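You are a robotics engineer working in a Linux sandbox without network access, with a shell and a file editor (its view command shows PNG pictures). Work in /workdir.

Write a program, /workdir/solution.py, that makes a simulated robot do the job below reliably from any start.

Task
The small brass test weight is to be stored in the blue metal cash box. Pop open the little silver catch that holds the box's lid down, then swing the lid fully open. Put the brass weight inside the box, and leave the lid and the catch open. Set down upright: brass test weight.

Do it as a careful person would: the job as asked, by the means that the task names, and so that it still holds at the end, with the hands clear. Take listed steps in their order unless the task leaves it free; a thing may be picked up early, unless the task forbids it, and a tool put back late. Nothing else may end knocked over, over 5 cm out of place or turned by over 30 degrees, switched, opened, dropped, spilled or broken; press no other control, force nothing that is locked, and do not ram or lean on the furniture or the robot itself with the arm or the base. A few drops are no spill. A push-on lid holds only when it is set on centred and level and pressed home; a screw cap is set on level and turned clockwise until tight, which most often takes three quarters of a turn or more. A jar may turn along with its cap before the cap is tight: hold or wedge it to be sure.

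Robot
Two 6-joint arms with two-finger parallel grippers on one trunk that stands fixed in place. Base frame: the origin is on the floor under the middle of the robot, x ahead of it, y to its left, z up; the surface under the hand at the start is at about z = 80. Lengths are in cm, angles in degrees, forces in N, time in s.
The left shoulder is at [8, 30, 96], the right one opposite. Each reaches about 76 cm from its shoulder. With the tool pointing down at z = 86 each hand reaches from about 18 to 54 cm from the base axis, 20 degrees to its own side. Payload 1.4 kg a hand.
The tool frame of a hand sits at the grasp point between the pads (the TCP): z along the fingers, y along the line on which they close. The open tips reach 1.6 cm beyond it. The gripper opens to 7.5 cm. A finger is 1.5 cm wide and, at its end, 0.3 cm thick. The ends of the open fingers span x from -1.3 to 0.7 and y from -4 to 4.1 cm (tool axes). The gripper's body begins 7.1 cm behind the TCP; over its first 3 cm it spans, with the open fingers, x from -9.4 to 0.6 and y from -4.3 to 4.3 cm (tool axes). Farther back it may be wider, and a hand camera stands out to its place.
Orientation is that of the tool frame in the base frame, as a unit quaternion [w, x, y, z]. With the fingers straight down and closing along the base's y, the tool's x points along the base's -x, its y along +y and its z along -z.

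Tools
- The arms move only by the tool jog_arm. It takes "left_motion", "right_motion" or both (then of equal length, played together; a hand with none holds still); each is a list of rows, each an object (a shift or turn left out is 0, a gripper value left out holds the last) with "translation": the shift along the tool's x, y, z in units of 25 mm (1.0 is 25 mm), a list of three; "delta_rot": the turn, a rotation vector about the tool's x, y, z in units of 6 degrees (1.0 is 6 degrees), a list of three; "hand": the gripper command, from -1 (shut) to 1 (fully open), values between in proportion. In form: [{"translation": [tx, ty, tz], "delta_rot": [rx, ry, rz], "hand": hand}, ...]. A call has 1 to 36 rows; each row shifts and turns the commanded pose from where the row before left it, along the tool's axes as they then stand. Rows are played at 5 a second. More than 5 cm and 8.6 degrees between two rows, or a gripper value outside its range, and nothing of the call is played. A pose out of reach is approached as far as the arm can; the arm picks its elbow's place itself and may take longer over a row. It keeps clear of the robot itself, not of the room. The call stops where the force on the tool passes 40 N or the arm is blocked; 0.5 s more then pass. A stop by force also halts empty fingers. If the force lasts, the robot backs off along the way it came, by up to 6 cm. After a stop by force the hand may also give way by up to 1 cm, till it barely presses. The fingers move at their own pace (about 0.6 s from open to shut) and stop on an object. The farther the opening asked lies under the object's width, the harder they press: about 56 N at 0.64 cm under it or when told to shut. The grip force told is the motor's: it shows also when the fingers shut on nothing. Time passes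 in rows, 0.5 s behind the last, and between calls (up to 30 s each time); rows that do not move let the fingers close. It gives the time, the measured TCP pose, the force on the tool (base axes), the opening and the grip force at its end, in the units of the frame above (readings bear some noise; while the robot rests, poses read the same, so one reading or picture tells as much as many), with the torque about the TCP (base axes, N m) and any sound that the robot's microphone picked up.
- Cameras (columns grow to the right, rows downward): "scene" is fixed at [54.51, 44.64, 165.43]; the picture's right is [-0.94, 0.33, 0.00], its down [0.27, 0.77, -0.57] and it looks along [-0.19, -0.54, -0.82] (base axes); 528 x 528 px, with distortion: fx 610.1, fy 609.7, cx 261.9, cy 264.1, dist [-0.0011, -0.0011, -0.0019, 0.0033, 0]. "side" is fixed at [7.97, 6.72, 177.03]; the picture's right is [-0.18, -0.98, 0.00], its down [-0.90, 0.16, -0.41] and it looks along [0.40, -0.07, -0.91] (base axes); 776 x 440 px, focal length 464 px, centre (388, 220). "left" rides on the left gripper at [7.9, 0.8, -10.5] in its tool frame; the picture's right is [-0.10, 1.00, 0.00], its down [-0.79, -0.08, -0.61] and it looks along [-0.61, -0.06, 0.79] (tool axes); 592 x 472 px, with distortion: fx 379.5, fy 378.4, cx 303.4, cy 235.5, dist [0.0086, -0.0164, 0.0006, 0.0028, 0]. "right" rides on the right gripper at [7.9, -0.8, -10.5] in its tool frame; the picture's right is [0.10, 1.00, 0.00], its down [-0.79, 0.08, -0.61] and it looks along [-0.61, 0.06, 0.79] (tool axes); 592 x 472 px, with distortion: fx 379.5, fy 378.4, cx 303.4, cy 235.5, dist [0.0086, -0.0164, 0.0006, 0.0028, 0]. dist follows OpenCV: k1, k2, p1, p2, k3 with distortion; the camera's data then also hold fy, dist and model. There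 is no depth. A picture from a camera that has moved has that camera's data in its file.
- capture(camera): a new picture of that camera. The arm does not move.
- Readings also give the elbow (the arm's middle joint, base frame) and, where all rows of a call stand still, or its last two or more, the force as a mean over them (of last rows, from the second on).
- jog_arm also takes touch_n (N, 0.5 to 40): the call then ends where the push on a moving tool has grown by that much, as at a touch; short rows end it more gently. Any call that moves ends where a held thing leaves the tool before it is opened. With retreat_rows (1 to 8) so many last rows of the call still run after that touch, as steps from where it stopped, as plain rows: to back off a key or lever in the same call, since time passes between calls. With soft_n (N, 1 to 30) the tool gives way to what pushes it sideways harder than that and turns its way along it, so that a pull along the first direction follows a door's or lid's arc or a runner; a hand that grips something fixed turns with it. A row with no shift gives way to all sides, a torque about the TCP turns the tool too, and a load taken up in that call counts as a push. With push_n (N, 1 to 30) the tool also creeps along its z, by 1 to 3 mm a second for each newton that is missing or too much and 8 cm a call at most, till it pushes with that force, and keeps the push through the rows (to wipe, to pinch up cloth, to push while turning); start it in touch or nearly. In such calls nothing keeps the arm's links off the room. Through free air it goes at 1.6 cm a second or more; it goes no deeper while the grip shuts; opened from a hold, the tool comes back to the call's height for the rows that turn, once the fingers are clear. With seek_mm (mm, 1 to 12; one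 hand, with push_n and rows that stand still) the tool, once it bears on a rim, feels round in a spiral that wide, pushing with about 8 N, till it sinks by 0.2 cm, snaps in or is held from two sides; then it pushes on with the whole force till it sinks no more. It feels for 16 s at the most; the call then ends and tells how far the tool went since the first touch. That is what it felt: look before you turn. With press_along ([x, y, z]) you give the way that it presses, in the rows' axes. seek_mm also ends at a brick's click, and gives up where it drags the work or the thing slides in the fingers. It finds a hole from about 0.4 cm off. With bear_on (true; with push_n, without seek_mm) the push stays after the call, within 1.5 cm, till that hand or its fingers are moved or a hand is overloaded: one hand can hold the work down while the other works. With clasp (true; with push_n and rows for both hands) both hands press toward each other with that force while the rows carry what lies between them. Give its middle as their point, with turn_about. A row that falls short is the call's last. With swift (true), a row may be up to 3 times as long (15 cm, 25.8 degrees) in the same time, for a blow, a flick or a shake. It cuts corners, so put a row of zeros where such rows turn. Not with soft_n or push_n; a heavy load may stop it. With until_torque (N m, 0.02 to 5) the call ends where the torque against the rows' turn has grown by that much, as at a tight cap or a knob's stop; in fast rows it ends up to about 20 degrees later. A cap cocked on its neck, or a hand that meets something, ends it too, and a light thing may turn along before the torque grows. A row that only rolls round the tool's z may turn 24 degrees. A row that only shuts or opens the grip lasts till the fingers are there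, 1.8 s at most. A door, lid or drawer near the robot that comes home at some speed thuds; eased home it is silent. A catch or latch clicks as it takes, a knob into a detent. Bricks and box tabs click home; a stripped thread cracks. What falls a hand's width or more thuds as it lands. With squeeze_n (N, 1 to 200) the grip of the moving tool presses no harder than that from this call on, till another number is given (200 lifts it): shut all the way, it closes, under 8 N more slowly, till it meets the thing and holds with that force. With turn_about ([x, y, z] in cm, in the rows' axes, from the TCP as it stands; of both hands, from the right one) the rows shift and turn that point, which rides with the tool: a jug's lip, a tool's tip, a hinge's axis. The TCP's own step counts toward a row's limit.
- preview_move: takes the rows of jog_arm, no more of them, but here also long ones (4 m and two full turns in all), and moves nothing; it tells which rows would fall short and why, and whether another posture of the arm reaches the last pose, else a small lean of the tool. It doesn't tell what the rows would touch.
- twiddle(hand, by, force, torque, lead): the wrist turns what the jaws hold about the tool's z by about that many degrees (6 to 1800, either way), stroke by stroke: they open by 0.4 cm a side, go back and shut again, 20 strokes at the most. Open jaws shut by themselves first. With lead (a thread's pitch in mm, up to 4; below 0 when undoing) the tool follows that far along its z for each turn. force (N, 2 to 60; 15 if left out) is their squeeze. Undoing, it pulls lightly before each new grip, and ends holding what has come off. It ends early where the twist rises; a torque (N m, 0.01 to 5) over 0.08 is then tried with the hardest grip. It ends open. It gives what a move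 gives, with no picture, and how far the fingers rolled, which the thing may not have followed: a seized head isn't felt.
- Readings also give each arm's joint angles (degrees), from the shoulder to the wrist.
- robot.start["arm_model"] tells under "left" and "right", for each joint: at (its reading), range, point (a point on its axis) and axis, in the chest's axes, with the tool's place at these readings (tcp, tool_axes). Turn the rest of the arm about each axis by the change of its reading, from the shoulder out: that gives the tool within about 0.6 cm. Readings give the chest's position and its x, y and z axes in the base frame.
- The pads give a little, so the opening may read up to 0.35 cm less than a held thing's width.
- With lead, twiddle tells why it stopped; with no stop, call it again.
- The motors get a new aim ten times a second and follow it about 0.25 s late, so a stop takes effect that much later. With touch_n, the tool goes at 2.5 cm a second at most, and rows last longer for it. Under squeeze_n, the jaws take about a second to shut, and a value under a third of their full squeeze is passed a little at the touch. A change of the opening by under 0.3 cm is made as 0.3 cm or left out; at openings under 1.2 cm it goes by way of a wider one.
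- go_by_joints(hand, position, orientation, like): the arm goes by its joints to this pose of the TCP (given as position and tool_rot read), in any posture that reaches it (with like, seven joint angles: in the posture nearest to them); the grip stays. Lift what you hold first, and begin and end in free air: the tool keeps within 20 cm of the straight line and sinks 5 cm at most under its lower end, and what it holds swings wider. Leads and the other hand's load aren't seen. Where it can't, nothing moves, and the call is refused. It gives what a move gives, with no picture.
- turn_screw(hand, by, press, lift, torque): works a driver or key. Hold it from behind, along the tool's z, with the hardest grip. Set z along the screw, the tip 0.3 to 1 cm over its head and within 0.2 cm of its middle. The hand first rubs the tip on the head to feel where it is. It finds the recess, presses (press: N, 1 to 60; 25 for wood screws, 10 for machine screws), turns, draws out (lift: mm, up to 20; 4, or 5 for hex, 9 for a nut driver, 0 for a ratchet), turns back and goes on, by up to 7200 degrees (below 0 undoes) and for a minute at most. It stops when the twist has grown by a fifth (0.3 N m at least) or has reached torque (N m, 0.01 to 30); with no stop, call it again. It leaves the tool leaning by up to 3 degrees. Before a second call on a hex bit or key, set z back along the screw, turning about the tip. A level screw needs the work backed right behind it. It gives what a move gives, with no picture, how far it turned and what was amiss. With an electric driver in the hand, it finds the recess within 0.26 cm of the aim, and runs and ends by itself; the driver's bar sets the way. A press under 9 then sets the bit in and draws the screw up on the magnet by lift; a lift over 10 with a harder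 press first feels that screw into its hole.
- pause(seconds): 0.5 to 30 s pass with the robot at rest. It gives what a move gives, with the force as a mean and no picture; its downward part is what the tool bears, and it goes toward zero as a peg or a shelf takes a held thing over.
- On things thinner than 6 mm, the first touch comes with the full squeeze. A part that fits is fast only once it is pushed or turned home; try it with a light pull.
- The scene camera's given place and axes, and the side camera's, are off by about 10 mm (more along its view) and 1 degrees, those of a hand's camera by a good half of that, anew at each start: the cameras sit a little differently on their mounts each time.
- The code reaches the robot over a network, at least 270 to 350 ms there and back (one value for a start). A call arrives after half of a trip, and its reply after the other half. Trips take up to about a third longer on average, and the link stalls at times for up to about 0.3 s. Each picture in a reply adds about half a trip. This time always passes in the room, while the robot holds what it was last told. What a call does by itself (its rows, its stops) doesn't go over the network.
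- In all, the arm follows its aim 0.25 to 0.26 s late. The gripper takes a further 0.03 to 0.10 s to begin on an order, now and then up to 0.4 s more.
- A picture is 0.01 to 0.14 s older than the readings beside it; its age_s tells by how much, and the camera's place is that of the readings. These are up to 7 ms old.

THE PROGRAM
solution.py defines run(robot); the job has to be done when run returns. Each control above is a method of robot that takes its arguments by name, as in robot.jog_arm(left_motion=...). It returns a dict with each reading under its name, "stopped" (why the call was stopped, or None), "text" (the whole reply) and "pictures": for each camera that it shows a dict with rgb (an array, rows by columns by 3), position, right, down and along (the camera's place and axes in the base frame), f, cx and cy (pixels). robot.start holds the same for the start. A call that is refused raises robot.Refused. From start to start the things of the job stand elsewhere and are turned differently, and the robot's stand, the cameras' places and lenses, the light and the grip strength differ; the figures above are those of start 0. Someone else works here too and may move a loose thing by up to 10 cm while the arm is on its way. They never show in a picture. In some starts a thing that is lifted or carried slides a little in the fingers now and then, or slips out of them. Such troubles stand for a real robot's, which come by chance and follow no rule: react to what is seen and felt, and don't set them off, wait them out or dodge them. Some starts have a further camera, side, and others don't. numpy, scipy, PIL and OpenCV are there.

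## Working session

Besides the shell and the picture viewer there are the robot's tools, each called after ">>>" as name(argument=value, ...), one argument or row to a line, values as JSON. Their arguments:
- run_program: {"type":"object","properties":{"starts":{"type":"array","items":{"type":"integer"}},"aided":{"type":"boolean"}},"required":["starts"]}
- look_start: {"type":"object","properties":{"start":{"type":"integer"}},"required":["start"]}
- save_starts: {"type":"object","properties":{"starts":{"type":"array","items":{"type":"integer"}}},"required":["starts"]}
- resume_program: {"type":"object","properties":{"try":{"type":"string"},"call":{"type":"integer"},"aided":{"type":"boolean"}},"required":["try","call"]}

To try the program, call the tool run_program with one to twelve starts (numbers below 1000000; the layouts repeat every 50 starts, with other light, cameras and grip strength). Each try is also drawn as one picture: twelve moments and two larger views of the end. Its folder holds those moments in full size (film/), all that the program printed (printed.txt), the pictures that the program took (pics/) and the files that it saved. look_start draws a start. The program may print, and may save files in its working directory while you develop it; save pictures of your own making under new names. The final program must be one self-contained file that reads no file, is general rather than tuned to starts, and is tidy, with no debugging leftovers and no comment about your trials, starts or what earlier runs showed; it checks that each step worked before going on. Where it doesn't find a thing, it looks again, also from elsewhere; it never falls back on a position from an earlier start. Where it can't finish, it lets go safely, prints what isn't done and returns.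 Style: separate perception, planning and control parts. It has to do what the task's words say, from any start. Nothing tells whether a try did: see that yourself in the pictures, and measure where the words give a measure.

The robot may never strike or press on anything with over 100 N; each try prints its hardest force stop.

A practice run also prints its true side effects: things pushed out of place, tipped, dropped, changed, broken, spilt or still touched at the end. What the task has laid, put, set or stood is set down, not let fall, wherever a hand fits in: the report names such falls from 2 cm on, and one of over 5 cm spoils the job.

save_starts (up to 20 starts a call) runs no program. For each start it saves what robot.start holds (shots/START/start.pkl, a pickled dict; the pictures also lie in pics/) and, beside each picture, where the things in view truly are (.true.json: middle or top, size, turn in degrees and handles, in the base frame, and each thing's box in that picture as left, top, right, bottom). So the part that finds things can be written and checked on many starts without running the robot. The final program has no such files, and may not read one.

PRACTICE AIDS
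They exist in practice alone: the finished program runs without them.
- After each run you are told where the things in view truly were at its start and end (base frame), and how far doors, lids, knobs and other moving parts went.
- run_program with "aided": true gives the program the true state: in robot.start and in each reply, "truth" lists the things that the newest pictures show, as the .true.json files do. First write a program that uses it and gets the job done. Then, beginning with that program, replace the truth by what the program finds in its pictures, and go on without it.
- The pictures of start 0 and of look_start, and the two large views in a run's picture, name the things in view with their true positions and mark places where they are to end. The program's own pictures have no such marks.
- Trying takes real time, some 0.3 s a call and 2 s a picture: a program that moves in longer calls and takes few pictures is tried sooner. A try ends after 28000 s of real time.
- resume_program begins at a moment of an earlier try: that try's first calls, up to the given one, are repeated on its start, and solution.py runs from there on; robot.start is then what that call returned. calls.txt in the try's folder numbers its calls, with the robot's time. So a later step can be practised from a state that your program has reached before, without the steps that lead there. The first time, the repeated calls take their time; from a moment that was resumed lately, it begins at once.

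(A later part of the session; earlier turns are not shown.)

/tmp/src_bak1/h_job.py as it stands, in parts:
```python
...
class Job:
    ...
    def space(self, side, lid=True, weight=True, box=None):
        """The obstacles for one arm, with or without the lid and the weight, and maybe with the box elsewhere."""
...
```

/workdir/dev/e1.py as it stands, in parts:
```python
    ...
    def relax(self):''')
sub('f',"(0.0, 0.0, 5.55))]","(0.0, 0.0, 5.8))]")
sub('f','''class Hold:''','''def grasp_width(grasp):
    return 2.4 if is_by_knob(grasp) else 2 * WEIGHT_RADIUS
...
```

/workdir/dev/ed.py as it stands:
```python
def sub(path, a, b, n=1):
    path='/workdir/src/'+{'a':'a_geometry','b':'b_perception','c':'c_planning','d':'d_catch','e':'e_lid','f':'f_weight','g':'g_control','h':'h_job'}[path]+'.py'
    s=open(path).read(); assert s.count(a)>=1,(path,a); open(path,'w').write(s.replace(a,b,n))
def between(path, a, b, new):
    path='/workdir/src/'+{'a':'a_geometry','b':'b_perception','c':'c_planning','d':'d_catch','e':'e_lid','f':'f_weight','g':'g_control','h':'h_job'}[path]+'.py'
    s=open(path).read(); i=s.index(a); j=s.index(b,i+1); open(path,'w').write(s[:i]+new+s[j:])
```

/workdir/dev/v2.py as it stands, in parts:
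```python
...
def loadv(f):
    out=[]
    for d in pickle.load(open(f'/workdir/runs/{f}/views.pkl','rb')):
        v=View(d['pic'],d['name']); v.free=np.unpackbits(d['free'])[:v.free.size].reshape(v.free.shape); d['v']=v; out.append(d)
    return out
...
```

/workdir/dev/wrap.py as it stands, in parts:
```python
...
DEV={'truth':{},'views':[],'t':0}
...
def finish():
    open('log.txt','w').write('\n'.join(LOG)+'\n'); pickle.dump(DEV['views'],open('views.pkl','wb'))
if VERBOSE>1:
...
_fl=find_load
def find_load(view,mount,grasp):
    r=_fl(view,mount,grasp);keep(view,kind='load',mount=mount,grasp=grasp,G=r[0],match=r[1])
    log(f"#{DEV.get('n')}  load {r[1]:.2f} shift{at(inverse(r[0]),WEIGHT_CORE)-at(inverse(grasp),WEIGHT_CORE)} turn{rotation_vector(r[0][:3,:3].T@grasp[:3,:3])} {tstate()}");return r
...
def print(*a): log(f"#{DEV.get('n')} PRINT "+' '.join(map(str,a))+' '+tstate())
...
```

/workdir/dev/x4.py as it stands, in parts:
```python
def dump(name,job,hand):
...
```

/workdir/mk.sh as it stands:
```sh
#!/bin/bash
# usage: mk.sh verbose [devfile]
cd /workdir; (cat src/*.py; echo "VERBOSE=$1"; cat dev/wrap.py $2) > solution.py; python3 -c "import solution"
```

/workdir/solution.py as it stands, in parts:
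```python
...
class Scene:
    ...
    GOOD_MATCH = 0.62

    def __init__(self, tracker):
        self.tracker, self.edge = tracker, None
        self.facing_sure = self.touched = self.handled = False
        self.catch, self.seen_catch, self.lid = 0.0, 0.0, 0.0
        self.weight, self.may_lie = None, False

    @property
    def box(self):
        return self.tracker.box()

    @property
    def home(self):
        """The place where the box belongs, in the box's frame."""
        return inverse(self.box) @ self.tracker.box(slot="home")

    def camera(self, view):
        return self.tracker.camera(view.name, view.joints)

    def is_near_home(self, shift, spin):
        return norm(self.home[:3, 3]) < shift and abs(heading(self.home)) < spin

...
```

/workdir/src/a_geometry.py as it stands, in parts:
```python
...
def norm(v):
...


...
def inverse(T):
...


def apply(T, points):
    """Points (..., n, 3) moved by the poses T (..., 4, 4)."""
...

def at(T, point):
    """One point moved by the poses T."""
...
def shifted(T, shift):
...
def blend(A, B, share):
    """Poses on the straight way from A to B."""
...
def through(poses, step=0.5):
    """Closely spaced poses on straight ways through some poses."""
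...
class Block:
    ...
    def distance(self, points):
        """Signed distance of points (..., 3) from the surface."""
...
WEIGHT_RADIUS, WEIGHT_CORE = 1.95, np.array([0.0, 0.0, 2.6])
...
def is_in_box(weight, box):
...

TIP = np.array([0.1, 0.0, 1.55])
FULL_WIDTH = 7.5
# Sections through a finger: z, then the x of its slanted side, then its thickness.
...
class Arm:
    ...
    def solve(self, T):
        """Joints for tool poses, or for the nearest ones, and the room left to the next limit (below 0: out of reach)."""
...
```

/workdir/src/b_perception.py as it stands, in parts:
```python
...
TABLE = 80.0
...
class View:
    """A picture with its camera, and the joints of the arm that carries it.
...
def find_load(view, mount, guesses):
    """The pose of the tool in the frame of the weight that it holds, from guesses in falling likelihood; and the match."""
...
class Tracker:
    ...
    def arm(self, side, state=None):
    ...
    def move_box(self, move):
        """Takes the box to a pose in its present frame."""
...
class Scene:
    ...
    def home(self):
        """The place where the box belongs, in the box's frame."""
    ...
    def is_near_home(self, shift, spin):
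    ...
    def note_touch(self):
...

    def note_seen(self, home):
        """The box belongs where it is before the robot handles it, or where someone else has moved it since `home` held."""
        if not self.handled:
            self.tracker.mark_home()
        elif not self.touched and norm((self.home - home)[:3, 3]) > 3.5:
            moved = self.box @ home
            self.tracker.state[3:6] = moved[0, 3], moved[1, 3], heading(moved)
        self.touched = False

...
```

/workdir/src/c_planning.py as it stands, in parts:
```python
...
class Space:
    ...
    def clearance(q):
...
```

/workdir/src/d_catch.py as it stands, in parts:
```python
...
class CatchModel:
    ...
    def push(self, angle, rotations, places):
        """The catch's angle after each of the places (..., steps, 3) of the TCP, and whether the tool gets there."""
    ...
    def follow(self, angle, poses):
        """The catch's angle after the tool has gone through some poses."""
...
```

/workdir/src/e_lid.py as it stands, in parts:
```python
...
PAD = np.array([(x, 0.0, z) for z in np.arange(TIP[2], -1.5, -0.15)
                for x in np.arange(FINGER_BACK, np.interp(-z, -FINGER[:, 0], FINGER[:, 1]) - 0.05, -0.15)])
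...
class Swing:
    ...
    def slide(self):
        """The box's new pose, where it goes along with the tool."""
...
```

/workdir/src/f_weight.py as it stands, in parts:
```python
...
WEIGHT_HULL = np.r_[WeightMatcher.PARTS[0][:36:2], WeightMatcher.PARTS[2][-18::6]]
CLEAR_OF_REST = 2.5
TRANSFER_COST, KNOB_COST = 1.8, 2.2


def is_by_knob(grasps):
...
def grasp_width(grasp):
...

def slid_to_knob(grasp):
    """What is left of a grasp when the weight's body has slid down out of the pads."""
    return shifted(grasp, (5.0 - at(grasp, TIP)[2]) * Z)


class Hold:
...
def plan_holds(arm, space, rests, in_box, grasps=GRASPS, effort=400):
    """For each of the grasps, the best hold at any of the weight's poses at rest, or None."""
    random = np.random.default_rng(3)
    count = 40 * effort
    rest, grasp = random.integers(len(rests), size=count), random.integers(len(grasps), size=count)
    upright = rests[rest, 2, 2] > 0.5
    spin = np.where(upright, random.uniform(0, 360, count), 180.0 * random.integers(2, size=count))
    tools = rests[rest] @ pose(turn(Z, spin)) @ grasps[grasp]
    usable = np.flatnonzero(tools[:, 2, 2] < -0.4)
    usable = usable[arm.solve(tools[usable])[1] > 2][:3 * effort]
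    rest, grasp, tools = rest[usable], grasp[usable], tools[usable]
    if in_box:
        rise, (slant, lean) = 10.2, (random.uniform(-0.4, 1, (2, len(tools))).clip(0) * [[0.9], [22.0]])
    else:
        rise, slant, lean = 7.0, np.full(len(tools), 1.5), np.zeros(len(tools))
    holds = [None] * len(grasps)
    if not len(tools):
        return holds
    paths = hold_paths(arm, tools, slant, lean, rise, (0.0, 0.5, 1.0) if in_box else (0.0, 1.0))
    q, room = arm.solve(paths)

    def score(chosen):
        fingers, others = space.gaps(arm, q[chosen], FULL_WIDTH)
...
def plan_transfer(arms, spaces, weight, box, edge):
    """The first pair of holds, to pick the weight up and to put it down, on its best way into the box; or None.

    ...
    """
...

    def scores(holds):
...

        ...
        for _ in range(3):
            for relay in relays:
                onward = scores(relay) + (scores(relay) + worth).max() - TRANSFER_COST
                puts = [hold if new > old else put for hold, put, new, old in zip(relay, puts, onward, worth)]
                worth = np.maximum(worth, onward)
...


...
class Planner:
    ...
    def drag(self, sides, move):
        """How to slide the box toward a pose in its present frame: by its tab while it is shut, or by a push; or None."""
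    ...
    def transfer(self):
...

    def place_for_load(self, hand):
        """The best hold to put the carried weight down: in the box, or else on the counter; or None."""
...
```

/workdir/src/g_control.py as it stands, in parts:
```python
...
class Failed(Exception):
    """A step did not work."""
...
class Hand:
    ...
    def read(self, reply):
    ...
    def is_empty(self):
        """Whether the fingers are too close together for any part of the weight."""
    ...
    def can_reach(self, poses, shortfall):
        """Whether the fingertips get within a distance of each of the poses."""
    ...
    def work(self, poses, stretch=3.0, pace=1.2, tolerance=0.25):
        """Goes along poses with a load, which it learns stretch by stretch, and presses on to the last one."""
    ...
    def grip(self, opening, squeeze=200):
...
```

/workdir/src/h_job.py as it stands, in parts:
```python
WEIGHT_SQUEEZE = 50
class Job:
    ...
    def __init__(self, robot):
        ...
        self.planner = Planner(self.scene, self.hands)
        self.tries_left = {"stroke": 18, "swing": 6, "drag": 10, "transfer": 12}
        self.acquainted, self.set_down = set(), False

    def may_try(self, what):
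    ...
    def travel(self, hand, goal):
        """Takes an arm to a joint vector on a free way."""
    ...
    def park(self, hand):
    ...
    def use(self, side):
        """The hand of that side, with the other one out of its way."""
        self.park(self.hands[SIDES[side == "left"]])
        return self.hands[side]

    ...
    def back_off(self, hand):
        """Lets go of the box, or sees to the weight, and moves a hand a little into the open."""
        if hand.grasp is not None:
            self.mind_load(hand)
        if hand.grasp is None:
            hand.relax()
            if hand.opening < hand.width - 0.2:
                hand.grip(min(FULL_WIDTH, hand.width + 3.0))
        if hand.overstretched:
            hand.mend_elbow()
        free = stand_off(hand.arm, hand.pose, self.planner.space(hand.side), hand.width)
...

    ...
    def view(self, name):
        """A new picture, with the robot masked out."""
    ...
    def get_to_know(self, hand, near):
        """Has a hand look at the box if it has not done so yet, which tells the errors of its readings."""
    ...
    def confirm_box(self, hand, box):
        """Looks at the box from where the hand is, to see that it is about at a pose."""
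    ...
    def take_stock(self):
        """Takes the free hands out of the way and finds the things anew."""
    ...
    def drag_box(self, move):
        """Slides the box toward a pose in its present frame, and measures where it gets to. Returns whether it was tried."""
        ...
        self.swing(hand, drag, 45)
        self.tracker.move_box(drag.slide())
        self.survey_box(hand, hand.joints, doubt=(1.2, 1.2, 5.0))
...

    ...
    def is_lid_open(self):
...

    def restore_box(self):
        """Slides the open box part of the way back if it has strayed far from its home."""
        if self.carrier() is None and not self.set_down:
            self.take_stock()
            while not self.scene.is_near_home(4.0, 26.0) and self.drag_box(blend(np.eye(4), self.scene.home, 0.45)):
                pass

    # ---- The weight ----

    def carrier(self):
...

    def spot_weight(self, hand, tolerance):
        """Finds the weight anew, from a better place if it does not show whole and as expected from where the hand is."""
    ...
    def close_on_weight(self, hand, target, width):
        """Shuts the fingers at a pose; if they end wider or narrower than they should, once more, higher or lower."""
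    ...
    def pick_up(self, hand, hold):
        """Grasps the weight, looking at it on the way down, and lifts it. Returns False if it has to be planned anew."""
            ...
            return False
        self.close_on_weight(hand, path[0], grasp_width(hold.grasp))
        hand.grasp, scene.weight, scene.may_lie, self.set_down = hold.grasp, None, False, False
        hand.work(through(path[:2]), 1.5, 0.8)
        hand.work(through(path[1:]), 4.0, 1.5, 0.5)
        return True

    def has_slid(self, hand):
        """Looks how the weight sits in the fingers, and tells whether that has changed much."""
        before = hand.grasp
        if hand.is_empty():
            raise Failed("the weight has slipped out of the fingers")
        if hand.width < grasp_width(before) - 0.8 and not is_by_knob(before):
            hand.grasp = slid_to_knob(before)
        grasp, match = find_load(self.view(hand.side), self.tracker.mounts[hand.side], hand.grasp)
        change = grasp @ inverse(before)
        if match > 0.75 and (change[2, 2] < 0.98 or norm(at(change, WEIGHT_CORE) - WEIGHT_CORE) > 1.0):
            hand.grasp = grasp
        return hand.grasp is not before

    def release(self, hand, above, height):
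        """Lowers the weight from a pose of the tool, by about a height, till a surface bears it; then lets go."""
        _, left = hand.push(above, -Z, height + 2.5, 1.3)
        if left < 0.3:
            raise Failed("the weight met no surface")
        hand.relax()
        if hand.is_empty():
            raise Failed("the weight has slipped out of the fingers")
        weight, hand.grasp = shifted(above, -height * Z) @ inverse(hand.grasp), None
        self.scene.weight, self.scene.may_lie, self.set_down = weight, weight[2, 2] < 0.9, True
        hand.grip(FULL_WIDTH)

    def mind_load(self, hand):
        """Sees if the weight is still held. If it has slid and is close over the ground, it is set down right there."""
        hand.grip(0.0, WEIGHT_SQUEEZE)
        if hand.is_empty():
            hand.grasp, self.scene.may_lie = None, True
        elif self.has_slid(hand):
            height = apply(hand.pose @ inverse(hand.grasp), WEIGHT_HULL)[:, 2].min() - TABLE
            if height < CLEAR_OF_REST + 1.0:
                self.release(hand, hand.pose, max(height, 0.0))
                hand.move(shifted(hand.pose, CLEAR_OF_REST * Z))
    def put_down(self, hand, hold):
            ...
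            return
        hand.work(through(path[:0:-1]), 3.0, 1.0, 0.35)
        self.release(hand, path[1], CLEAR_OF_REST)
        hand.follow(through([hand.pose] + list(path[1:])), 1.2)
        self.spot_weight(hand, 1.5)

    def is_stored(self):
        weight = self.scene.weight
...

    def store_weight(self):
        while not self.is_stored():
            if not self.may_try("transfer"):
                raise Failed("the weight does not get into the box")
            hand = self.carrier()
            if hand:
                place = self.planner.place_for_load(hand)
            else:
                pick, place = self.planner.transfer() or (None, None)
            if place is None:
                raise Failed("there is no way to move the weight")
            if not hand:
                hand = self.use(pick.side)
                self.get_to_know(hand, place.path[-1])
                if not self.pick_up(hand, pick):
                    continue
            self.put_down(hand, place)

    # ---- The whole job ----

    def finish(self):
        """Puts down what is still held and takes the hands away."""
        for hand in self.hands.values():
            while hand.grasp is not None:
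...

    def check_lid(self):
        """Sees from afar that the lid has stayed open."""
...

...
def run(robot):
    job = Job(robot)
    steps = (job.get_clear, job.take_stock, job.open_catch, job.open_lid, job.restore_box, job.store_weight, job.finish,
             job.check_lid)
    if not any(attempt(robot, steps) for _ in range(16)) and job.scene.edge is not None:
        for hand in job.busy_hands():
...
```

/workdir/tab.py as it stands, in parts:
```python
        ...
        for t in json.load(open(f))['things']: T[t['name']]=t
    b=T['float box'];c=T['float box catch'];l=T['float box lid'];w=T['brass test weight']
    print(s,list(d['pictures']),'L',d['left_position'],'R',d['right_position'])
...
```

```bash
cd /workdir/dev && python3 - <<'EOF'
from ed import *
sub('a','TIP = np.array([0.1, 0.0, 1.55])\n','TIP, PAD = np.array([0.1, 0.0, 1.55]), np.array([0.0, 0.0, 0.6])\n')
between('f','def slid_to_knob(grasp):','class Hold:','''def slid_grasps(grasp, tool, width):
    """What a grasp may have become as the weight slid down, the likeliest first; the fingers' width tells where they are."""
    if is_by_knob(grasp) and width < 3.1:
        return grasp[None]
    if width < 3.1:
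        return shifted(grasp, (5.0 - at(grasp, TIP)[2]) * Z)[None]
    return shifted(grasp, np.outer((0.0, 1.2, 2.4, 3.6), (tool @ inverse(grasp))[2, :3]))


''')
EOF
cat > load2.py <<'EOF'
from v2 import *
import re
for f in sorted(glob.glob('/workdir/runs/02[2-8]_start*/views.pkl')):
    name=f.split('/')[-2]
    W={int(m[0]):float(m[1]) for m in re.findall(r'#(\d+) play .*? w([\d.]+) T',open(f.replace('views.pkl','log.txt')).read())}
    for d in pickle.load(open(f,'rb')):
        if d.get('kind')!='load': continue
        v=View(d['pic'],d['name']); v.free=np.unpackbits(d['free'])[:v.free.size].reshape(v.free.shape)
        g=d['grasp']; w=W[max(k for k in W if k<=d['n'])]
        tool=v.frame@inverse(d['mount'])
        G,m=find_load(v,d['mount'],slid_grasps(g,tool,w))
        ch=G@inverse(g); Wt=tool@inverse(G); t=d['truth']['brass test weight']
        slid=ch[2,2]<0.98 or norm(at(ch,WEIGHT_CORE)-WEIGHT_CORE)>1.0
        dz=at(Wt,(0,0,3.05))[2]-t['centre'][2]
        print(name,d['n'],'K' if is_by_knob(g) else ' ',f"p{math.degrees(math.atan2(-g[0,2],-g[2,2])):4.0f} w{w:.1f} old {d['match']:.2f} new {m:.2f} shift {norm(at(ch,WEIGHT_CORE)-WEIGHT_CORE):.1f} turn {math.degrees(math.acos(min(1,ch[2,2]))):.0f} tilt {math.degrees(math.acos(Wt[2,2])):.0f}/{t['tilt']} dz {dz:.1f}",'SLID' if slid else '','LOW' if m<0.8 else '',flush=True)
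EOF
python3 load2.py > /tmp/load2.txt; wc -l /tmp/load2.txt; grep "SLID\|LOW" /tmp/load2.txt
```

```text
0 /tmp/load2.txtTraceback (most recent call last):
  File "/workdir/dev/load2.py", line 11, in <module>
    G,m=find_load(v,d['mount'],slid_grasps(g,tool,w))
        ~~~~~~~~~^^^^^^^^^^^^^^^^^^^^^^^^^^^^^^^^^^^^
  File "/workdir/src/b_perception.py", line 512, in find_load
    relative, score = matcher.fit(lambda x: back @ nudge(guess, np.c_[x[:, :3], x[:, 3:] * Y], PAD),
                      ~~~~~~~~~~~^^^^^^^^^^^^^^^^^^^^^^^^^^^^^^^^^^^^^^^^^^^^^^^^^^^^^^^^^^^^^^^^^^^
                                  (0.5, 0.1, 0.5, 12.0), (0.7, 0.2, 0.7, 15.0))
                                  ^^^^^^^^^^^^^^^^^^^^^^^^^^^^^^^^^^^^^^^^^^^^^
  File "/workdir/src/b_perception.py", line 470, in fit
    numbers, score = evolve(judge, seeds, 0.4 * np.array(spread), rounds=7, size=90)
                     ~~~~~~^^^^^^^^^^^^^^^^^^^^^^^^^^^^^^^^^^^^^^^^^^^^^^^^^^^^^^^^^
  File "/workdir/src/a_geometry.py", line 139, in evolve
    crowd, scores = seeds, judge(seeds)
                           ~~~~~^^^^^^^
  File "/workdir/src/b_perception.py", line 467, in judge
    return self.match(place(numbers)) - 0.01 * ((numbers / loose) ** 2).sum(-1)
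                      ~~~~~^^^^^^^^^
  File "/workdir/src/b_perception.py", line 512, in <lambda>
    relative, score = matcher.fit(lambda x: back @ nudge(guess, np.c_[x[:, :3], x[:, 3:] * Y], PAD),
                                                   ~~~~~^^^^^^^^^^^^^^^^^^^^^^^^^^^^^^^^^^^^^^^^^^^
  File "/workdir/src/a_geometry.py", line 92, in nudge
    return holding(rotation(change[..., 3:]), centre, centre + change[..., :3]) @ T
                                                      ~~~~~~~^~~~~~~~~~~~~~~~~
ValueError: operands could not be broadcast together with shapes (375,3) (300,3) 
```

```bash
cd /workdir/dev && grep -n "\bPAD\b" ../src/*.py; python3 - <<'EOF'
from ed import *
sub('a','TIP, PAD = ','TIP, GRIP_POINT = ')
sub('b','x[:, 3:] * Y], PAD)','x[:, 3:] * Y], GRIP_POINT)')
EOF
python3 load2.py > /tmp/load2.txt; wc -l /tmp/load2.txt; grep "SLID\|LOW" /tmp/load2.txt
```

```text
../src/a_geometry.py:244:TIP, PAD = np.array([0.1, 0.0, 1.55]), np.array([0.0, 0.0, 0.6])
../src/b_perception.py:512:        relative, score = matcher.fit(lambda x: back @ nudge(guess, np.c_[x[:, :3], x[:, 3:] * Y], PAD),
../src/e_lid.py:5:PAD = np.array([(x, 0.0, z) for z in np.arange(TIP[2], -1.5, -0.15)
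../src/e_lid.py:44:        heights = PAD @ R[:, 2].T
../src/e_lid.py:48:        local = weights.T @ PAD
109 /tmp/load2.txt
024_start24 121 K p -63 w2.3 old 0.77 new 0.77 shift 0.6 turn 1 tilt 2/1 dz -0.4  LOW
025_start70 126   p  -6 w3.8 old 0.73 new 0.79 shift 1.7 turn 33 tilt 26/15 dz 0.8 SLID LOW
025_start70 127   p  -6 w3.8 old 0.73 new 0.79 shift 1.5 turn 33 tilt 26/15 dz 0.9 SLID LOW
025_start70 131   p  -6 w3.8 old 0.84 new 0.89 shift 1.6 turn 27 tilt 31/17 dz 0.4 SLID 
025_start70 136   p  23 w3.8 old 0.94 new 0.95 shift 0.5 turn 13 tilt 19/26 dz -0.2 SLID 
025_start85 205   p  46 w3.8 old 0.93 new 0.95 shift 1.3 turn 1 tilt 4/5 dz 0.0 SLID 
026_start61 206   p -48 w3.8 old 0.79 new 0.80 shift 0.5 turn 4 tilt 5/1 dz 1.1  LOW
026_start61 211   p -48 w3.8 old 0.79 new 0.79 shift 0.4 turn 5 tilt 7/1 dz 1.0  LOW
027_start55 104   p -36 w1.9 old 0.63 new 0.89 shift 3.8 turn 14 tilt 9/1 dz 0.0 SLID 
027_start63 134   p   6 w3.8 old 0.92 new 0.93 shift 0.2 turn 17 tilt 30/18 dz -0.8 SLID 
028_start109 163   p -24 w3.8 old 0.73 new 0.88 shift 3.2 turn 1 tilt 2/0 dz -0.0 SLID 
028_start109 169   p -24 w3.8 old 0.71 new 0.87 shift 3.3 turn 1 tilt 2/1 dz -0.2 SLID 
028_start109 173   p -24 w3.7 old 0.67 new 0.83 shift 4.0 turn 7 tilt 17/6 dz -0.4 SLID 
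028_start120 125   p -12 w3.8 old 0.75 new 0.88 shift 3.3 turn 1 tilt 4/0 dz -0.6 SLID 
028_start120 131   p -12 w3.8 old 0.75 new 0.88 shift 3.9 turn 2 tilt 5/1 dz -1.2 SLID 
028_start120 139   p -12 w3.8 old 0.70 new 0.88 shift 3.6 turn 5 tilt 1/12 dz -0.5 SLID 
028_start120 145   p -12 w3.8 old 0.71 new 0.88 shift 3.6 turn 9 tilt 1/10 dz -0.6 SLID 
028_start120 148   p -12 w3.8 old 0.73 new 0.91 shift 3.2 turn 16 tilt 19/19 dz -0.4 SLID 
028_start55 148 K p -51 w2.2 old 0.78 new 0.78 shift 0.3 turn 1 tilt 15/12 dz 0.9  LOW
```

```bash
cd /workdir/dev && python3 - <<'EOF'
from ed import *
# planner
sub('f','''    usable = np.flatnonzero(tools[:, 2, 2] < -0.4)
''','''    usable = np.flatnonzero((tools[:, 2, 2] < -0.4) & (upright | ~is_by_knob(grasps[grasp])))
''')
sub('f','''CLEAR_OF_REST = 2.5
TRANSFER_COST, KNOB_COST = 1.8, 2.2
''','''# How high the weight is lifted straight up at first, and in all on the counter and in the box.
CLEAR_OF_REST, COUNTER_RISE, BOX_RISE = 2.5, 7.0, 10.2
TRANSFER_COST, KNOB_COST, EDGE_COST = 1.8, 2.2, 0.5
''')
sub('f','rise, (slant, lean) = 10.2, (','rise, (slant, lean) = BOX_RISE, (')
sub('f','rise, slant, lean = 7.0, ','rise, slant, lean = COUNTER_RISE, ')
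sub('f','''            for relay in relays:
                onward = scores(relay) + (scores(relay) + worth).max() - TRANSFER_COST
''','''            for relay, rest in zip(relays, rests):
                onward = scores(relay) + (scores(relay) + worth).max() - TRANSFER_COST - EDGE_COST * (rest[0, 3] < edge + 8)
''')
sub('f','''    def place_for_load(self, hand):''','''    def plumb_path(self, hand):
        """A hold's path that leads straight up from the ground under the held weight, or None where that is not free."""
        hull = apply(hand.pose @ inverse(hand.grasp), WEIGHT_HULL)
        shifts = np.outer(TABLE - hull[:, 2].min() + np.array([0.0, CLEAR_OF_REST, COUNTER_RISE]), Z)
        path = shifted(hand.pose, shifts)
        gap = min(self.clearance(hand, path), self.space(hand.side).distance(hull + shifts[:, None], False).min())
        return path if gap > 0.8 and hull[:, 0].min() > self.scene.edge and hand.can_reach(path, 0.5) else None

    def place_for_load(self, hand):''')
# scene
sub('b','''    def note_seen(self, home):''','''    def note_drag(self, move):
        """Takes the box, with the weight if that is in it, to a pose in the box's present frame."""
        if self.weight is not None and is_in_box(self.weight, self.box):
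            self.weight = self.box @ move @ inverse(self.box) @ self.weight
        self.tracker.move_box(move)

    def note_seen(self, home):''')
# job
sub('h','self.tracker.move_box(drag.slide())','scene.note_drag(drag.slide())')
sub('h','''        """The hand of that side, with the other one out of its way."""
''','''        """The hand of that side, empty, and with the other one out of its way."""
        self.unload()
''')
sub('h','''        if hand.grasp is not None:
            self.mind_load(hand)
        if hand.grasp is None:
''','''        if hand.grasp is not None:
            hand.grip(0.0, WEIGHT_SQUEEZE)
            if hand.is_empty():
                hand.grasp, self.scene.may_lie = None, True
            else:
                self.mind_load(hand)
        if hand.grasp is None:
''')
between('h','    def restore_box(self):','    # ---- The weight ----','''    def restore_box(self):
        """Slides the open box part of the way back if it has strayed far from its home."""
        while not self.scene.is_near_home(4.0, 26.0) and self.drag_box(blend(np.eye(4), self.scene.home, 0.45)):
            pass

''')
between('h','        self.close_on_weight(hand, path[0], grasp_width(hold.grasp))','    def is_stored(self):','''        self.close_on_weight(hand, path[0], grasp_width(hold.grasp))
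        hand.grasp, scene.weight, scene.may_lie, self.set_down = hold.grasp, None, False, False
        self.lift(hand, path)
        return True

    def lift(self, hand, path):
        """Takes the weight up a hold's path, or straight up where that path leads toward the counter's edge."""
        plumb = self.planner.plumb_path(hand)
        if plumb is not None and len(plumb) == len(path) and path[-1][0, 3] < self.scene.edge + 12.0:
            path = plumb
        hand.work(through(path[:2]), 1.5, 0.8)
        hand.work(through(path[1:]), 4.0, 1.5, 0.5)

    def lower(self, hand, path):
        """Takes the weight down a hold's path till the ground bears it, lets go, and looks how it rests."""
        scene = self.scene
        scene.note_touch()
        hand.work(through([hand.pose] + list(path[-2:0:-1])), 3.0, 1.0, 0.35)
        _, left = hand.push(path[1], -Z, CLEAR_OF_REST + 2.5, 1.3)
        if not 0.3 < left < 7.0:
            raise Failed("the weight has not met the ground where it should")
        hand.relax()
        if hand.is_empty():
            raise Failed("the weight has slipped out of the fingers")
        scene.weight, hand.grasp = path[0] @ inverse(hand.grasp), None
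        scene.may_lie, self.set_down = scene.weight[2, 2] < 0.9, True
        hand.grip(FULL_WIDTH)
        hand.follow(through([hand.pose] + list(path[1:])), 1.2)
        self.spot_weight(hand, 1.5)

    def mind_load(self, hand):
        """Looks how the weight sits in the fingers, and returns whether it is still held as before.

        If it has all but slid out, it is set down right below where that can be done.
        """
        if hand.is_empty():
            raise Failed("the weight has slipped out of the fingers")
        before, guesses = hand.grasp, slid_grasps(hand.grasp, hand.pose, hand.width)
        grasp, match = find_load(self.view(hand.side), self.tracker.mounts[hand.side], guesses)
        grasp = grasp if match > 0.72 else guesses[0]
        change = grasp @ inverse(before)
        if change[2, 2] > 0.98 and norm(at(change, WEIGHT_CORE) - WEIGHT_CORE) < 1.0:
            return True
        hand.grasp = grasp
        path = self.planner.plumb_path(hand)
        if path is not None and is_by_knob(grasp) and not is_by_knob(before):
            self.lower(hand, path)
        return False

    def put_down(self, hand, hold):
        """Carries the weight over its place and sets it down. Gives up that place if the weight has slid in the fingers."""
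        scene, box, path = self.scene, self.scene.box, hold.path
        if not self.mind_load(hand):
            return
        scene.note_touch()
        self.travel(hand, hand.arm.solve(path[-1])[0])
        hand.work(path[-1:], tolerance=0.4)
        if is_in_box(hold.rest, box):
            self.confirm_box(hand, box)
            path = scene.box @ inverse(box) @ path
        if self.mind_load(hand) and hand.can_reach(path, 0.5):
            self.lower(hand, path)

    def unload(self):
        """Puts the weight down if a hand holds it."""
        while self.carrier():
            place = self.planner.place_for_load(self.carrier())
            if place is None or not self.may_try("unload"):
                raise Failed("there is no place for the weight")
            self.put_down(self.carrier(), place)

''')
between('h','    def store_weight(self):','    def check_lid(self):','''    def store_weight(self):
        self.unload()
        while not self.is_stored():
            if not self.may_try("transfer"):
                raise Failed("the weight does not get into the box")
            pick, place = self.planner.transfer() or (None, None)
            if pick is None:
                raise Failed("there is no way to move the weight")
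            hand = self.use(pick.side)
            self.get_to_know(hand, place.path[-1])
            if self.pick_up(hand, pick):
                self.put_down(hand, place)
                self.unload()

    # ---- The whole job ----

    def finish(self):
        """Puts down what is still held and takes the hands away."""
        self.unload()
        for hand in self.hands.values():
            self.park(hand)

''')
sub('h','"drag": 10, "transfer": 12}','"drag": 10, "transfer": 14, "unload": 10}')
sub('h','''    steps = (job.get_clear, job.take_stock, job.open_catch, job.open_lid, job.restore_box, job.store_weight, job.finish,
             job.check_lid)
''','''    steps = (job.get_clear, job.take_stock, job.open_catch, job.open_lid, job.restore_box, job.store_weight, job.finish,
             job.check_lid, job.restore_box)
''')
EOF
sed -n '/def open_lid/,/def restore_box/p' ../src/h_job.py; sed -n '/^def plan_nudge/,/^# ----/p' ../src/e_lid.py
```

```text
    def open_lid(self):
        scene, planner = self.scene, self.planner
        while not self.is_lid_open() and self.may_try("swing"):
            side = self.place_box(planner.place_for_lid, 3) if scene.lid < 1 else planner.swing(SIDES, scene.box).side
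            hand = self.use(side)
            self.get_to_know(hand, pose(DOWN, at(scene.box, TAB.middle)))
            swing = planner.swing([side], scene.box)
            if swing.score > -20:
                planner.tried_swings.append(swing)
                self.swing(hand, swing, 15)
                scene.lid = LID_OPEN
                self.survey_box(hand, hand.joints, 0.004, LID_ANGLES, (0.7, 0.7, 2.0))
            if scene.lid < 1:
                scene.read_catch(*self.survey_box(hand, hand.joints))
                raise Failed("the lid has stayed shut")
        if scene.lid < 84:
            raise Failed("the lid does not open")

    def restore_box(self):
def plan_nudge(arm, box, move, lid, catch, space, now):
    """The push of the shut fingers on a wall that best slides the box toward a pose in its present frame."""
    spots, normals, forces = wall_pushes(lid > 80)
    twists = np.c_[forces[:, :2], np.cross(spots, forces)[:, 2] / FOOT_RADIUS]
    wanted = np.r_[move[:2, 3], FOOT_RADIUS * math.radians(heading(move))]
    lengths = np.clip(twists @ wanted / norm(twists) ** 2, 0.0, LONGEST_NUDGE)
    left = (norm(wanted - lengths[:, None] * twists) / max(norm(wanted), 0.1)) ** 2
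    spins = np.degrees(lengths * twists[:, 2] / FOOT_RADIUS)
    moves = pose(turn(Z, spins), rotate(turn(Z, spins / 2), lengths[:, None] * forces))
    fittings = Space(box_fittings(lid, catch) + box_blocks(lid)[1:])

    def pushes(numbers):
        push, R = numbers[:, 3].astype(int), box[:3, :3].T @ attitude(numbers)
        fingers = (PUSHERS - TIP) @ np.swapaxes(R, -1, -2) + spots[push, None]
        ahead = (((fingers - spots[push, None]) * normals[push, None]).sum(-1) * (fingers[..., 2] < LID.high[2] + 0.3)).max(-1)
        start = holding(R, TIP, spots[push] - ahead[:, None] * normals[push])
        hover = shifted(start, -2.5 * normals[push])
        return np.stack([hover, start, moves[push] @ start, moves[push] @ hover], 1), push, ahead

    def judge(numbers):
        path, push, ahead = pushes(numbers)
        q, room = arm.solve(box @ path)

        def score(chosen):
            fingers, rest = space.gaps(arm, q[chosen, :2], 0.0)
            beside = fittings.distance(apply(path[chosen, 1], PUSHERS), False).min(-1)
            return (2 * reward(room[chosen].min(-1) - 1.5, 8.0) + 2 * reward(rest.min(-1) - 0.7, 1.8)
                    + reward(np.minimum(fingers[:, 0], beside) - 0.4, 0.8) - np.maximum(ahead[chosen] - 0.8, 0)
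                    - 3.0 * left[push[chosen]] - 0.001 * norm(q[chosen, 0] - now))
        return reachable_first(room.min(-1) - 1.5, score, 700)

    useful = np.flatnonzero(left < 0.75)
    if not len(useful):
        return None
    seeds = np.c_[scatter(4000, (-85, 85), (-95, 50), (-180, 180)), np.resize(useful, 4000)]
    numbers, score = evolve(judge, seeds, np.array([10, 10, 20, 0]), size=120)
    path = pushes(numbers[None])[0][0]
    return Swing(arm.side, score, path[0], [through(path[1:3])], path[3])


def lid_resting_on(points):
    """The angle at which the lid rests on points (..., n, 3), and how far under it they reach."""
    y, z = HINGE[1] - points[..., 1], points[..., 2] - HINGE[2]
    radius = np.hypot(y, z)
    depth = np.minimum(HINGE[1] - LID.low[1] - radius, LID.high[0] - np.abs(points[..., 0]))
    angles = np.degrees(np.arctan2(z, y) + (HINGE[2] - LID.low[2]) / np.maximum(radius, 1.0))
    return np.where(depth > 0, angles, 0.0).max(-1), depth.max(-1)


def about_hinge(R, x, radius, polar):
    """Tool poses with the fingertips at a radius and an angle about the hinge."""
    polar = np.radians(polar)
    x, y, z = np.broadcast_arrays(x, HINGE[1] - radius * np.cos(polar), HINGE[2] + radius * np.sin(polar))
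    return holding(R, TIP, np.stack([x, y, z], -1))


def plan_prise(arm, box, catch, space, now):
    """The best way to swing the lid with the fingertips under its pin.

    They slip on under the lid itself only when it is steep: earlier, their friction would drag the box along.
    """
    catch_blocks = [block.moved(catch_frame(catch)) for block in CATCH]

    def swings(numbers, shares):
        R = box[:3, :3].T @ attitude(numbers)
        skin = (SKIN - TIP) @ np.swapaxes(R, -1, -2)
        tip = np.c_[numbers[:, 3], BODY.low[1] - 0.05 - skin[..., 1].max(-1), np.zeros(len(R))]
        skin = skin + tip[:, None]
        under = np.minimum(PIN.high[0] + 0.15 - np.abs(skin[..., 0]), skin[..., 1] - PIN.low[1] + 0.2)
        tip[:, 2] = PIN.low[2] - 0.45 - np.where(under > 0, skin[..., 2], 0.0).max(-1)
        first = np.degrees(np.arctan2(tip[:, 2:] - HINGE[2], HINGE[1] - tip[:, 1:2]))
        radius = (np.hypot(HINGE[1] - tip[:, 1:2], tip[:, 2:] - HINGE[2])
                  - np.interp(shares, (0.05, 0.4, 0.75), (0.0, 0.15, 1.0)) * numbers[:, 4:5])
        spins = numbers[:, None, 5:8] * shares[:, None] + numbers[:, None, 8:11] * (4 * shares * (1 - shares))[:, None]
        R = rotation(spins) @ R[:, None]

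        def poses(last):
            return about_hinge(R, tip[:, :1], radius, first + (last - first) * shares)

        path = poses(2 * LID_OPEN + 2.0 - lid_resting_on(apply(poses(LID_OPEN)[:, -1], PUSHERS))[0][:, None])
        hover = shifted(path[:, 0], -3.0 * Y)
        leave = shifted(path[:, -1], 3.5 * unit(-path[:, -1, :3, 2] - Y))
        return np.concatenate([hover[:, None], path, leave[:, None]], 1), skin

    shares = np.array([0.0, 0.1, 0.25, 0.4, 0.6, 0.75, 0.88, 1.0])

    def judge(numbers):
        path, skin = swings(numbers, shares)
        q, room = arm.solve(box @ path)

        def score(chosen):
            angles, depth = lid_resting_on(apply(path[chosen], PUSHERS))
            angles = np.maximum(angles, LID_OPEN * np.r_[0.0, shares, 1.0])
            _, fingers, rest = swing_gaps(arm, q[chosen], 0.0, box @ lid_frame(angles), space)
            near = apply(path[chosen, :2], SKIN)
            beside = np.min([block.distance(near) for block in catch_blocks], 0).min((-1, -2))
            overlap = np.min([np.minimum(0.9 - np.abs(skin[chosen, :, 0] + shift), skin[chosen, :, 1] - PIN.low[1]).max(-1)
                              for shift in (-0.7, 0.7)], 0)
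            slope = np.degrees(np.arcsin(-path[chosen, 1, 2, 2]))
            return (2 * reward(room[chosen].min(-1) - 1.5, 8.0) + 2 * reward(rest.min(-1) - 0.7, 1.8)
                    + reward(fingers[:, 3:].min(-1), 0.6) + 2 * reward(beside + 0.2, 0.7) + 2 * reward(overlap - 0.3, 0.55)
                    + 2 * reward(depth[:, 6:-1].min(-1) - 1.0, 1.0) - (np.maximum(slope - 5, 0) / 20) ** 2
                    - 0.004 * norm(numbers[chosen, 5:]) - 0.1 * numbers[chosen, 4] - 0.001 * norm(q[chosen, 0] - now))
        return reachable_first(room.min(-1) - 1.5, score, 400)

    turns = scatter(120000, (-100, 100), (-100, 100), (-180, 180))
    R = attitude(turns)
    turns = turns[(np.abs(R[:, 2, 2] + 0.25) < 0.3) & (R[:, :, 2] @ box[:3, 1] > -0.1) & (np.abs(R[:, 2, 1]) > 0.6)]
    turns = turns[arm.solve(holding(attitude(turns), TIP, at(box, (0, -8.5, 6.5))))[1] > 1.5][:1200]
    if not len(turns):
        return None
    seeds = np.c_[turns, scatter(len(turns), (-0.5, 0.8), (2, 3), *[(-25, 25)] * 3, *[(-4, 4)] * 3)]
    numbers, score = evolve(judge, seeds, np.array([6, 6, 10, 0.3, 0.3] + [10] * 3 + [5] * 3), rounds=12, size=110)
    path = swings(numbers[None], np.linspace(0, 1, 55))[0][0]
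    return Swing(arm.side, score, path[0], [path[1:7], path[6:-1]], path[-1])


def plan_shove(arm, box, lid, space, now):
    """The best way to push a partly open lid on to its stop with the shut fingers."""
    def swings(numbers, shares):
        R = rotation(numbers[:, None, 5:8] * shares[:, None]) @ (box[:3, :3].T @ attitude(numbers))[:, None]
        x, radius = numbers[:, 3:4], numbers[:, 4:5]
        wanted = polar = lid - 7.0 + (LID_OPEN + 8.5 - lid) * shares
        for _ in range(2):
            polar = polar + wanted - lid_resting_on(apply(about_hinge(R, x, radius, polar), PUSHERS))[0]
        path = about_hinge(R, x, radius, polar)
        hover, leave = (shifted(path[:, end], -2.0 * path[:, end, :3, 2] - 1.5 * lid_frame(angle)[:3, 2])
                        for end, angle in ((0, lid), (-1, LID_OPEN)))
        return np.concatenate([hover[:, None], path, leave[:, None]], 1)

    def judge(numbers):
        path = swings(numbers, np.linspace(0, 1, 4))
        q, room = arm.solve(box @ path)

        def score(chosen):
            angles, depth = lid_resting_on(apply(path[chosen], PUSHERS))
            angles[:, :2], angles[:, -1] = lid, LID_OPEN
            on_lid, fingers, rest = swing_gaps(arm, q[chosen], 0.0, box @ lid_frame(angles), space)
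            return (2 * reward(room[chosen].min(-1) - 1.5, 8.0) + 2 * reward(rest.min(-1) - 0.7, 1.8)
                    + reward(np.minimum(fingers.min(-1), on_lid[:, 0]) - 0.3, 1.2)
                    + 2 * reward(depth[:, 1:-1].min(-1) - 1.0, 1.2) - 0.03 * np.abs(numbers[chosen, 3])
                    - 0.08 * np.abs(numbers[chosen, 4] - 13.0) - 0.004 * norm(numbers[chosen, 5:])
                    - 0.001 * norm(q[chosen, 0] - now))
        return reachable_first(room.min(-1) - 1.5, score, 400)

    seeds = scatter(3000, (-90, 90), (-100, 40), (-180, 180), (-9, 9), (11, 14.5), *[(-10, 10)] * 3)
    numbers, score = evolve(judge, seeds, np.array([10, 10, 20, 2.5, 0.7, 8, 8, 8]), rounds=7, size=110)
    path = swings(numbers[None], np.linspace(0, 1, 25))[0]
    return Swing(arm.side, score, path[0], [path[1:-1]], path[-1])
```

```bash
cd /workdir/dev && python3 - <<'EOF'
from ed import *
sub('h','''                raise Failed("the lid has stayed shut")
''','''                raise Failed("the lid has stayed shut")
            if self.is_lid_open():
                self.take_stock()
''')
between('h','    def lift(self, hand, path):','        _, left = hand.push(path[1], -Z','''    def lift(self, hand, path):
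        """Takes the weight up a hold's path, or straight up where that path leads toward the counter's edge."""
        scene, plumb = self.scene, self.planner.plumb_path(hand)
        if plumb is not None and path[-1, 0, 3] < scene.edge + 12.0 and not is_in_box(hand.load, scene.box):
            path = plumb
        hand.work(through(path[:2]), 1.5, 0.8)
        hand.work(through(path[1:]), 4.0, 1.5, 0.5)

    def release(self, hand, path):
        """Takes the weight down the last of a hold's path till the ground bears it, lets go, and looks how it rests."""
        scene = self.scene
        scene.note_touch()
''')
sub('h','''            self.lower(hand, path)
        return False''','''            hand.work(through([hand.pose, path[1]]), 3.0, 1.0, 0.35)
            self.release(hand, path)
        return False''')
sub('h','''            self.lower(hand, path)
''','''            hand.work(through(path[:0:-1]), 3.0, 1.0, 0.35)
            self.release(hand, path)
''')
between('h','    def unload(self):','    def is_stored(self):','''    def unload(self):
        """Puts the weight down if a hand holds it."""
        for _ in range(4):
            hand = self.carrier()
            place = hand and self.planner.place_for_load(hand)
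            if not place:
                break
            self.put_down(hand, place)
        if self.carrier():
            raise Failed("there is no place for the weight")

''')
sub('h',', "transfer": 14, "unload": 10}',', "transfer": 14}')
sub('g','''    @property
    def offset(self):''','''    @property
    def load(self):
        """The pose of the weight that it carries."""
        return self.pose @ inverse(self.grasp)

    @property
    def offset(self):''')
sub('f','hull = apply(hand.pose @ inverse(hand.grasp), WEIGHT_HULL)','hull = apply(hand.load, WEIGHT_HULL)')
between('f','def slid_grasps(','class Hold:','''def slid_grasps(grasp, load, width):
    """What a grasp may have become as the load slid down, the likeliest first. The fingers' width tells body from knob."""
    if width > 3.1:
        return shifted(grasp, np.outer((0.0, 1.2, 2.4, 3.6), load[2, :3]))
    return (grasp if is_by_knob(grasp) else shifted(grasp, (5.0 - at(grasp, TIP)[2]) * Z))[None]


''')
sub('h','slid_grasps(hand.grasp, hand.pose, hand.width)','slid_grasps(hand.grasp, hand.load, hand.width)')
s=open('wrap.py').read()
s=s.replace("""def find_load(view,mount,grasp):
    r=_fl(view,mount,grasp);""","""def find_load(view,mount,guesses):
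    r=_fl(view,mount,guesses);grasp=guesses[0];""")
s=s.replace("pickle.dump(DEV['views'],open('views.pkl','wb'))","pickle.dump(DEV['views'][-44:],open('views.pkl','wb'))")
open('wrap.py','w').write(s)
EOF
cd .. && ./mk.sh 2 dev/knob.py && python3 -m pyflakes solution.py 2>&1 | head; sed -n '/def pick_up/,$p' src/h_job.py
```

```text
python3.13: No module named pyflakes
    def pick_up(self, hand, hold):
        """Grasps the weight, looking at it on the way down, and lifts it. Returns False if it has to be planned anew."""
        scene, clearance = self.scene, self.planner.clearance(hand, hold.path)

        def fitted_path(expected, shortfall):
            path = rest_change(hold.rest, scene.weight) @ hold.path
            fits = is_like(scene.weight, expected, 3.0) and hand.can_reach(path, shortfall)
            return path if fits and self.planner.clearance(hand, path) > min(clearance, 0.8) - 0.5 else None

        hand.grip(FULL_WIDTH)
        self.travel(hand, hand.arm.solve(hold.path[-1])[0])
        above = hand.joints
        if BODY.moved(scene.box).distance(at(hold.rest, WEIGHT_CORE)) < 9.0:
            self.confirm_box(hand, scene.box)
        self.spot_weight(hand, 3.0)
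        path = fitted_path(hold.rest, 1.5)
        if path is None:
            return False
        if norm(hand.joints - above) > 1.0:
            self.travel(hand, above)
        hand.follow(through([hand.pose] + list(path[-2:0:-1])), 1.2)
        seen, expected = scene.see_weight(self.view(hand.side)), scene.weight
        scene.weight = expected if seen is None else seen
        path = fitted_path(expected, 0.5)
        if path is None:
            return False
        self.close_on_weight(hand, path[0], grasp_width(hold.grasp))
        hand.grasp, scene.weight, scene.may_lie, self.set_down = hold.grasp, None, False, False
        self.lift(hand, path)
        return True

    def lift(self, hand, path):
        """Takes the weight up a hold's path, or straight up where that path leads toward the counter's edge."""
        scene, plumb = self.scene, self.planner.plumb_path(hand)
        if plumb is not None and path[-1, 0, 3] < scene.edge + 12.0 and not is_in_box(hand.load, scene.box):
            path = plumb
        hand.work(through(path[:2]), 1.5, 0.8)
        hand.work(through(path[1:]), 4.0, 1.5, 0.5)

    def release(self, hand, path):
        """Takes the weight down the last of a hold's path till the ground bears it, lets go, and looks how it rests."""
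        scene = self.scene
        scene.note_touch()
        _, left = hand.push(path[1], -Z, CLEAR_OF_REST + 2.5, 1.3)
        if not 0.3 < left < 7.0:
            raise Failed("the weight has not met the ground where it should")
        hand.relax()
        if hand.is_empty():
            raise Failed("the weight has slipped out of the fingers")
        scene.weight, hand.grasp = path[0] @ inverse(hand.grasp), None
        scene.may_lie, self.set_down = scene.weight[2, 2] < 0.9, True
        hand.grip(FULL_WIDTH)
        hand.follow(through([hand.pose] + list(path[1:])), 1.2)
        self.spot_weight(hand, 1.5)

    def mind_load(self, hand):
        """Looks how the weight sits in the fingers, and returns whether it is still held as before.

        If it has all but slid out, it is set down right below where that can be done.
        """
        if hand.is_empty():
            raise Failed("the weight has slipped out of the fingers")
        before, guesses = hand.grasp, slid_grasps(hand.grasp, hand.load, hand.width)
        grasp, match = find_load(self.view(hand.side), self.tracker.mounts[hand.side], guesses)
        grasp = grasp if match > 0.72 else guesses[0]
        change = grasp @ inverse(before)
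        if change[2, 2] > 0.98 and norm(at(change, WEIGHT_CORE) - WEIGHT_CORE) < 1.0:
            return True
        hand.grasp = grasp
        path = self.planner.plumb_path(hand)
        if path is not None and is_by_knob(grasp) and not is_by_knob(before):
            hand.work(through([hand.pose, path[1]]), 3.0, 1.0, 0.35)
            self.release(hand, path)
        return False

    def put_down(self, hand, hold):
        """Carries the weight over its place and sets it down. Gives up that place if the weight has slid in the fingers."""
        scene, box, path = self.scene, self.scene.box, hold.path
        if not self.mind_load(hand):
            return
        scene.note_touch()
        self.travel(hand, hand.arm.solve(path[-1])[0])
        hand.work(path[-1:], tolerance=0.4)
        if is_in_box(hold.rest, box):
            self.confirm_box(hand, box)
            path = scene.box @ inverse(box) @ path
        if self.mind_load(hand) and hand.can_reach(path, 0.5):
            hand.work(through(path[:0:-1]), 3.0, 1.0, 0.35)
            self.release(hand, path)

    def unload(self):
        """Puts the weight down if a hand holds it."""
        for _ in range(4):
            hand = self.carrier()
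            place = hand and self.planner.place_for_load(hand)
            if not place:
                break
            self.put_down(hand, place)
        if self.carrier():
            raise Failed("there is no place for the weight")

    def is_stored(self):
        weight = self.scene.weight
        return self.set_down and weight is not None and weight[2, 2] > 0.9 and is_in_box(weight, self.scene.box)

    def store_weight(self):
        self.unload()
        while not self.is_stored():
            if not self.may_try("transfer"):
                raise Failed("the weight does not get into the box")
            pick, place = self.planner.transfer() or (None, None)
            if pick is None:
                raise Failed("there is no way to move the weight")
            hand = self.use(pick.side)
            self.get_to_know(hand, place.path[-1])
            if self.pick_up(hand, pick):
                self.put_down(hand, place)
                self.unload()

    # ---- The whole job ----

    def finish(self):
        """Puts down what is still held and takes the hands away."""
        self.unload()
        for hand in self.hands.values():
            self.park(hand)

    def check_lid(self):
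        """Sees from afar that the lid has stayed open."""
        if self.scene.find_box(self.fixed_views()) and not self.is_lid_open() and self.tries_left["swing"] > 0:
            raise Failed("the lid is no longer fully open")

    def left_undone(self):
        checks = {"the catch is not fully open": self.scene.catch > 69, "the lid is not fully open": self.is_lid_open(),
                  "the weight is not set down in the box": self.is_stored(),
                  "the box is out of place": self.scene.is_near_home(5.0, 30.0)}
        return [text for text, done in checks.items() if not done]


def attempt(robot, steps):
    """Runs some steps in their order. Returns whether all went through."""
    try:
        for step in steps:
            step()
        return True
    except (Failed, robot.Refused) as trouble:
        print(f"A step failed: {trouble}.")
        return False


def run(robot):
    job = Job(robot)
    steps = (job.get_clear, job.take_stock, job.open_catch, job.open_lid, job.restore_box, job.store_weight, job.finish,
             job.check_lid, job.restore_box)
    if not any(attempt(robot, steps) for _ in range(16)) and job.scene.edge is not None:
        for hand in job.busy_hands():
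            attempt(robot, [lambda: job.back_off(hand)])
        attempt(robot, [job.finish])
    print("; ".join(job.left_undone()) or "The weight stands in the open box.")
```

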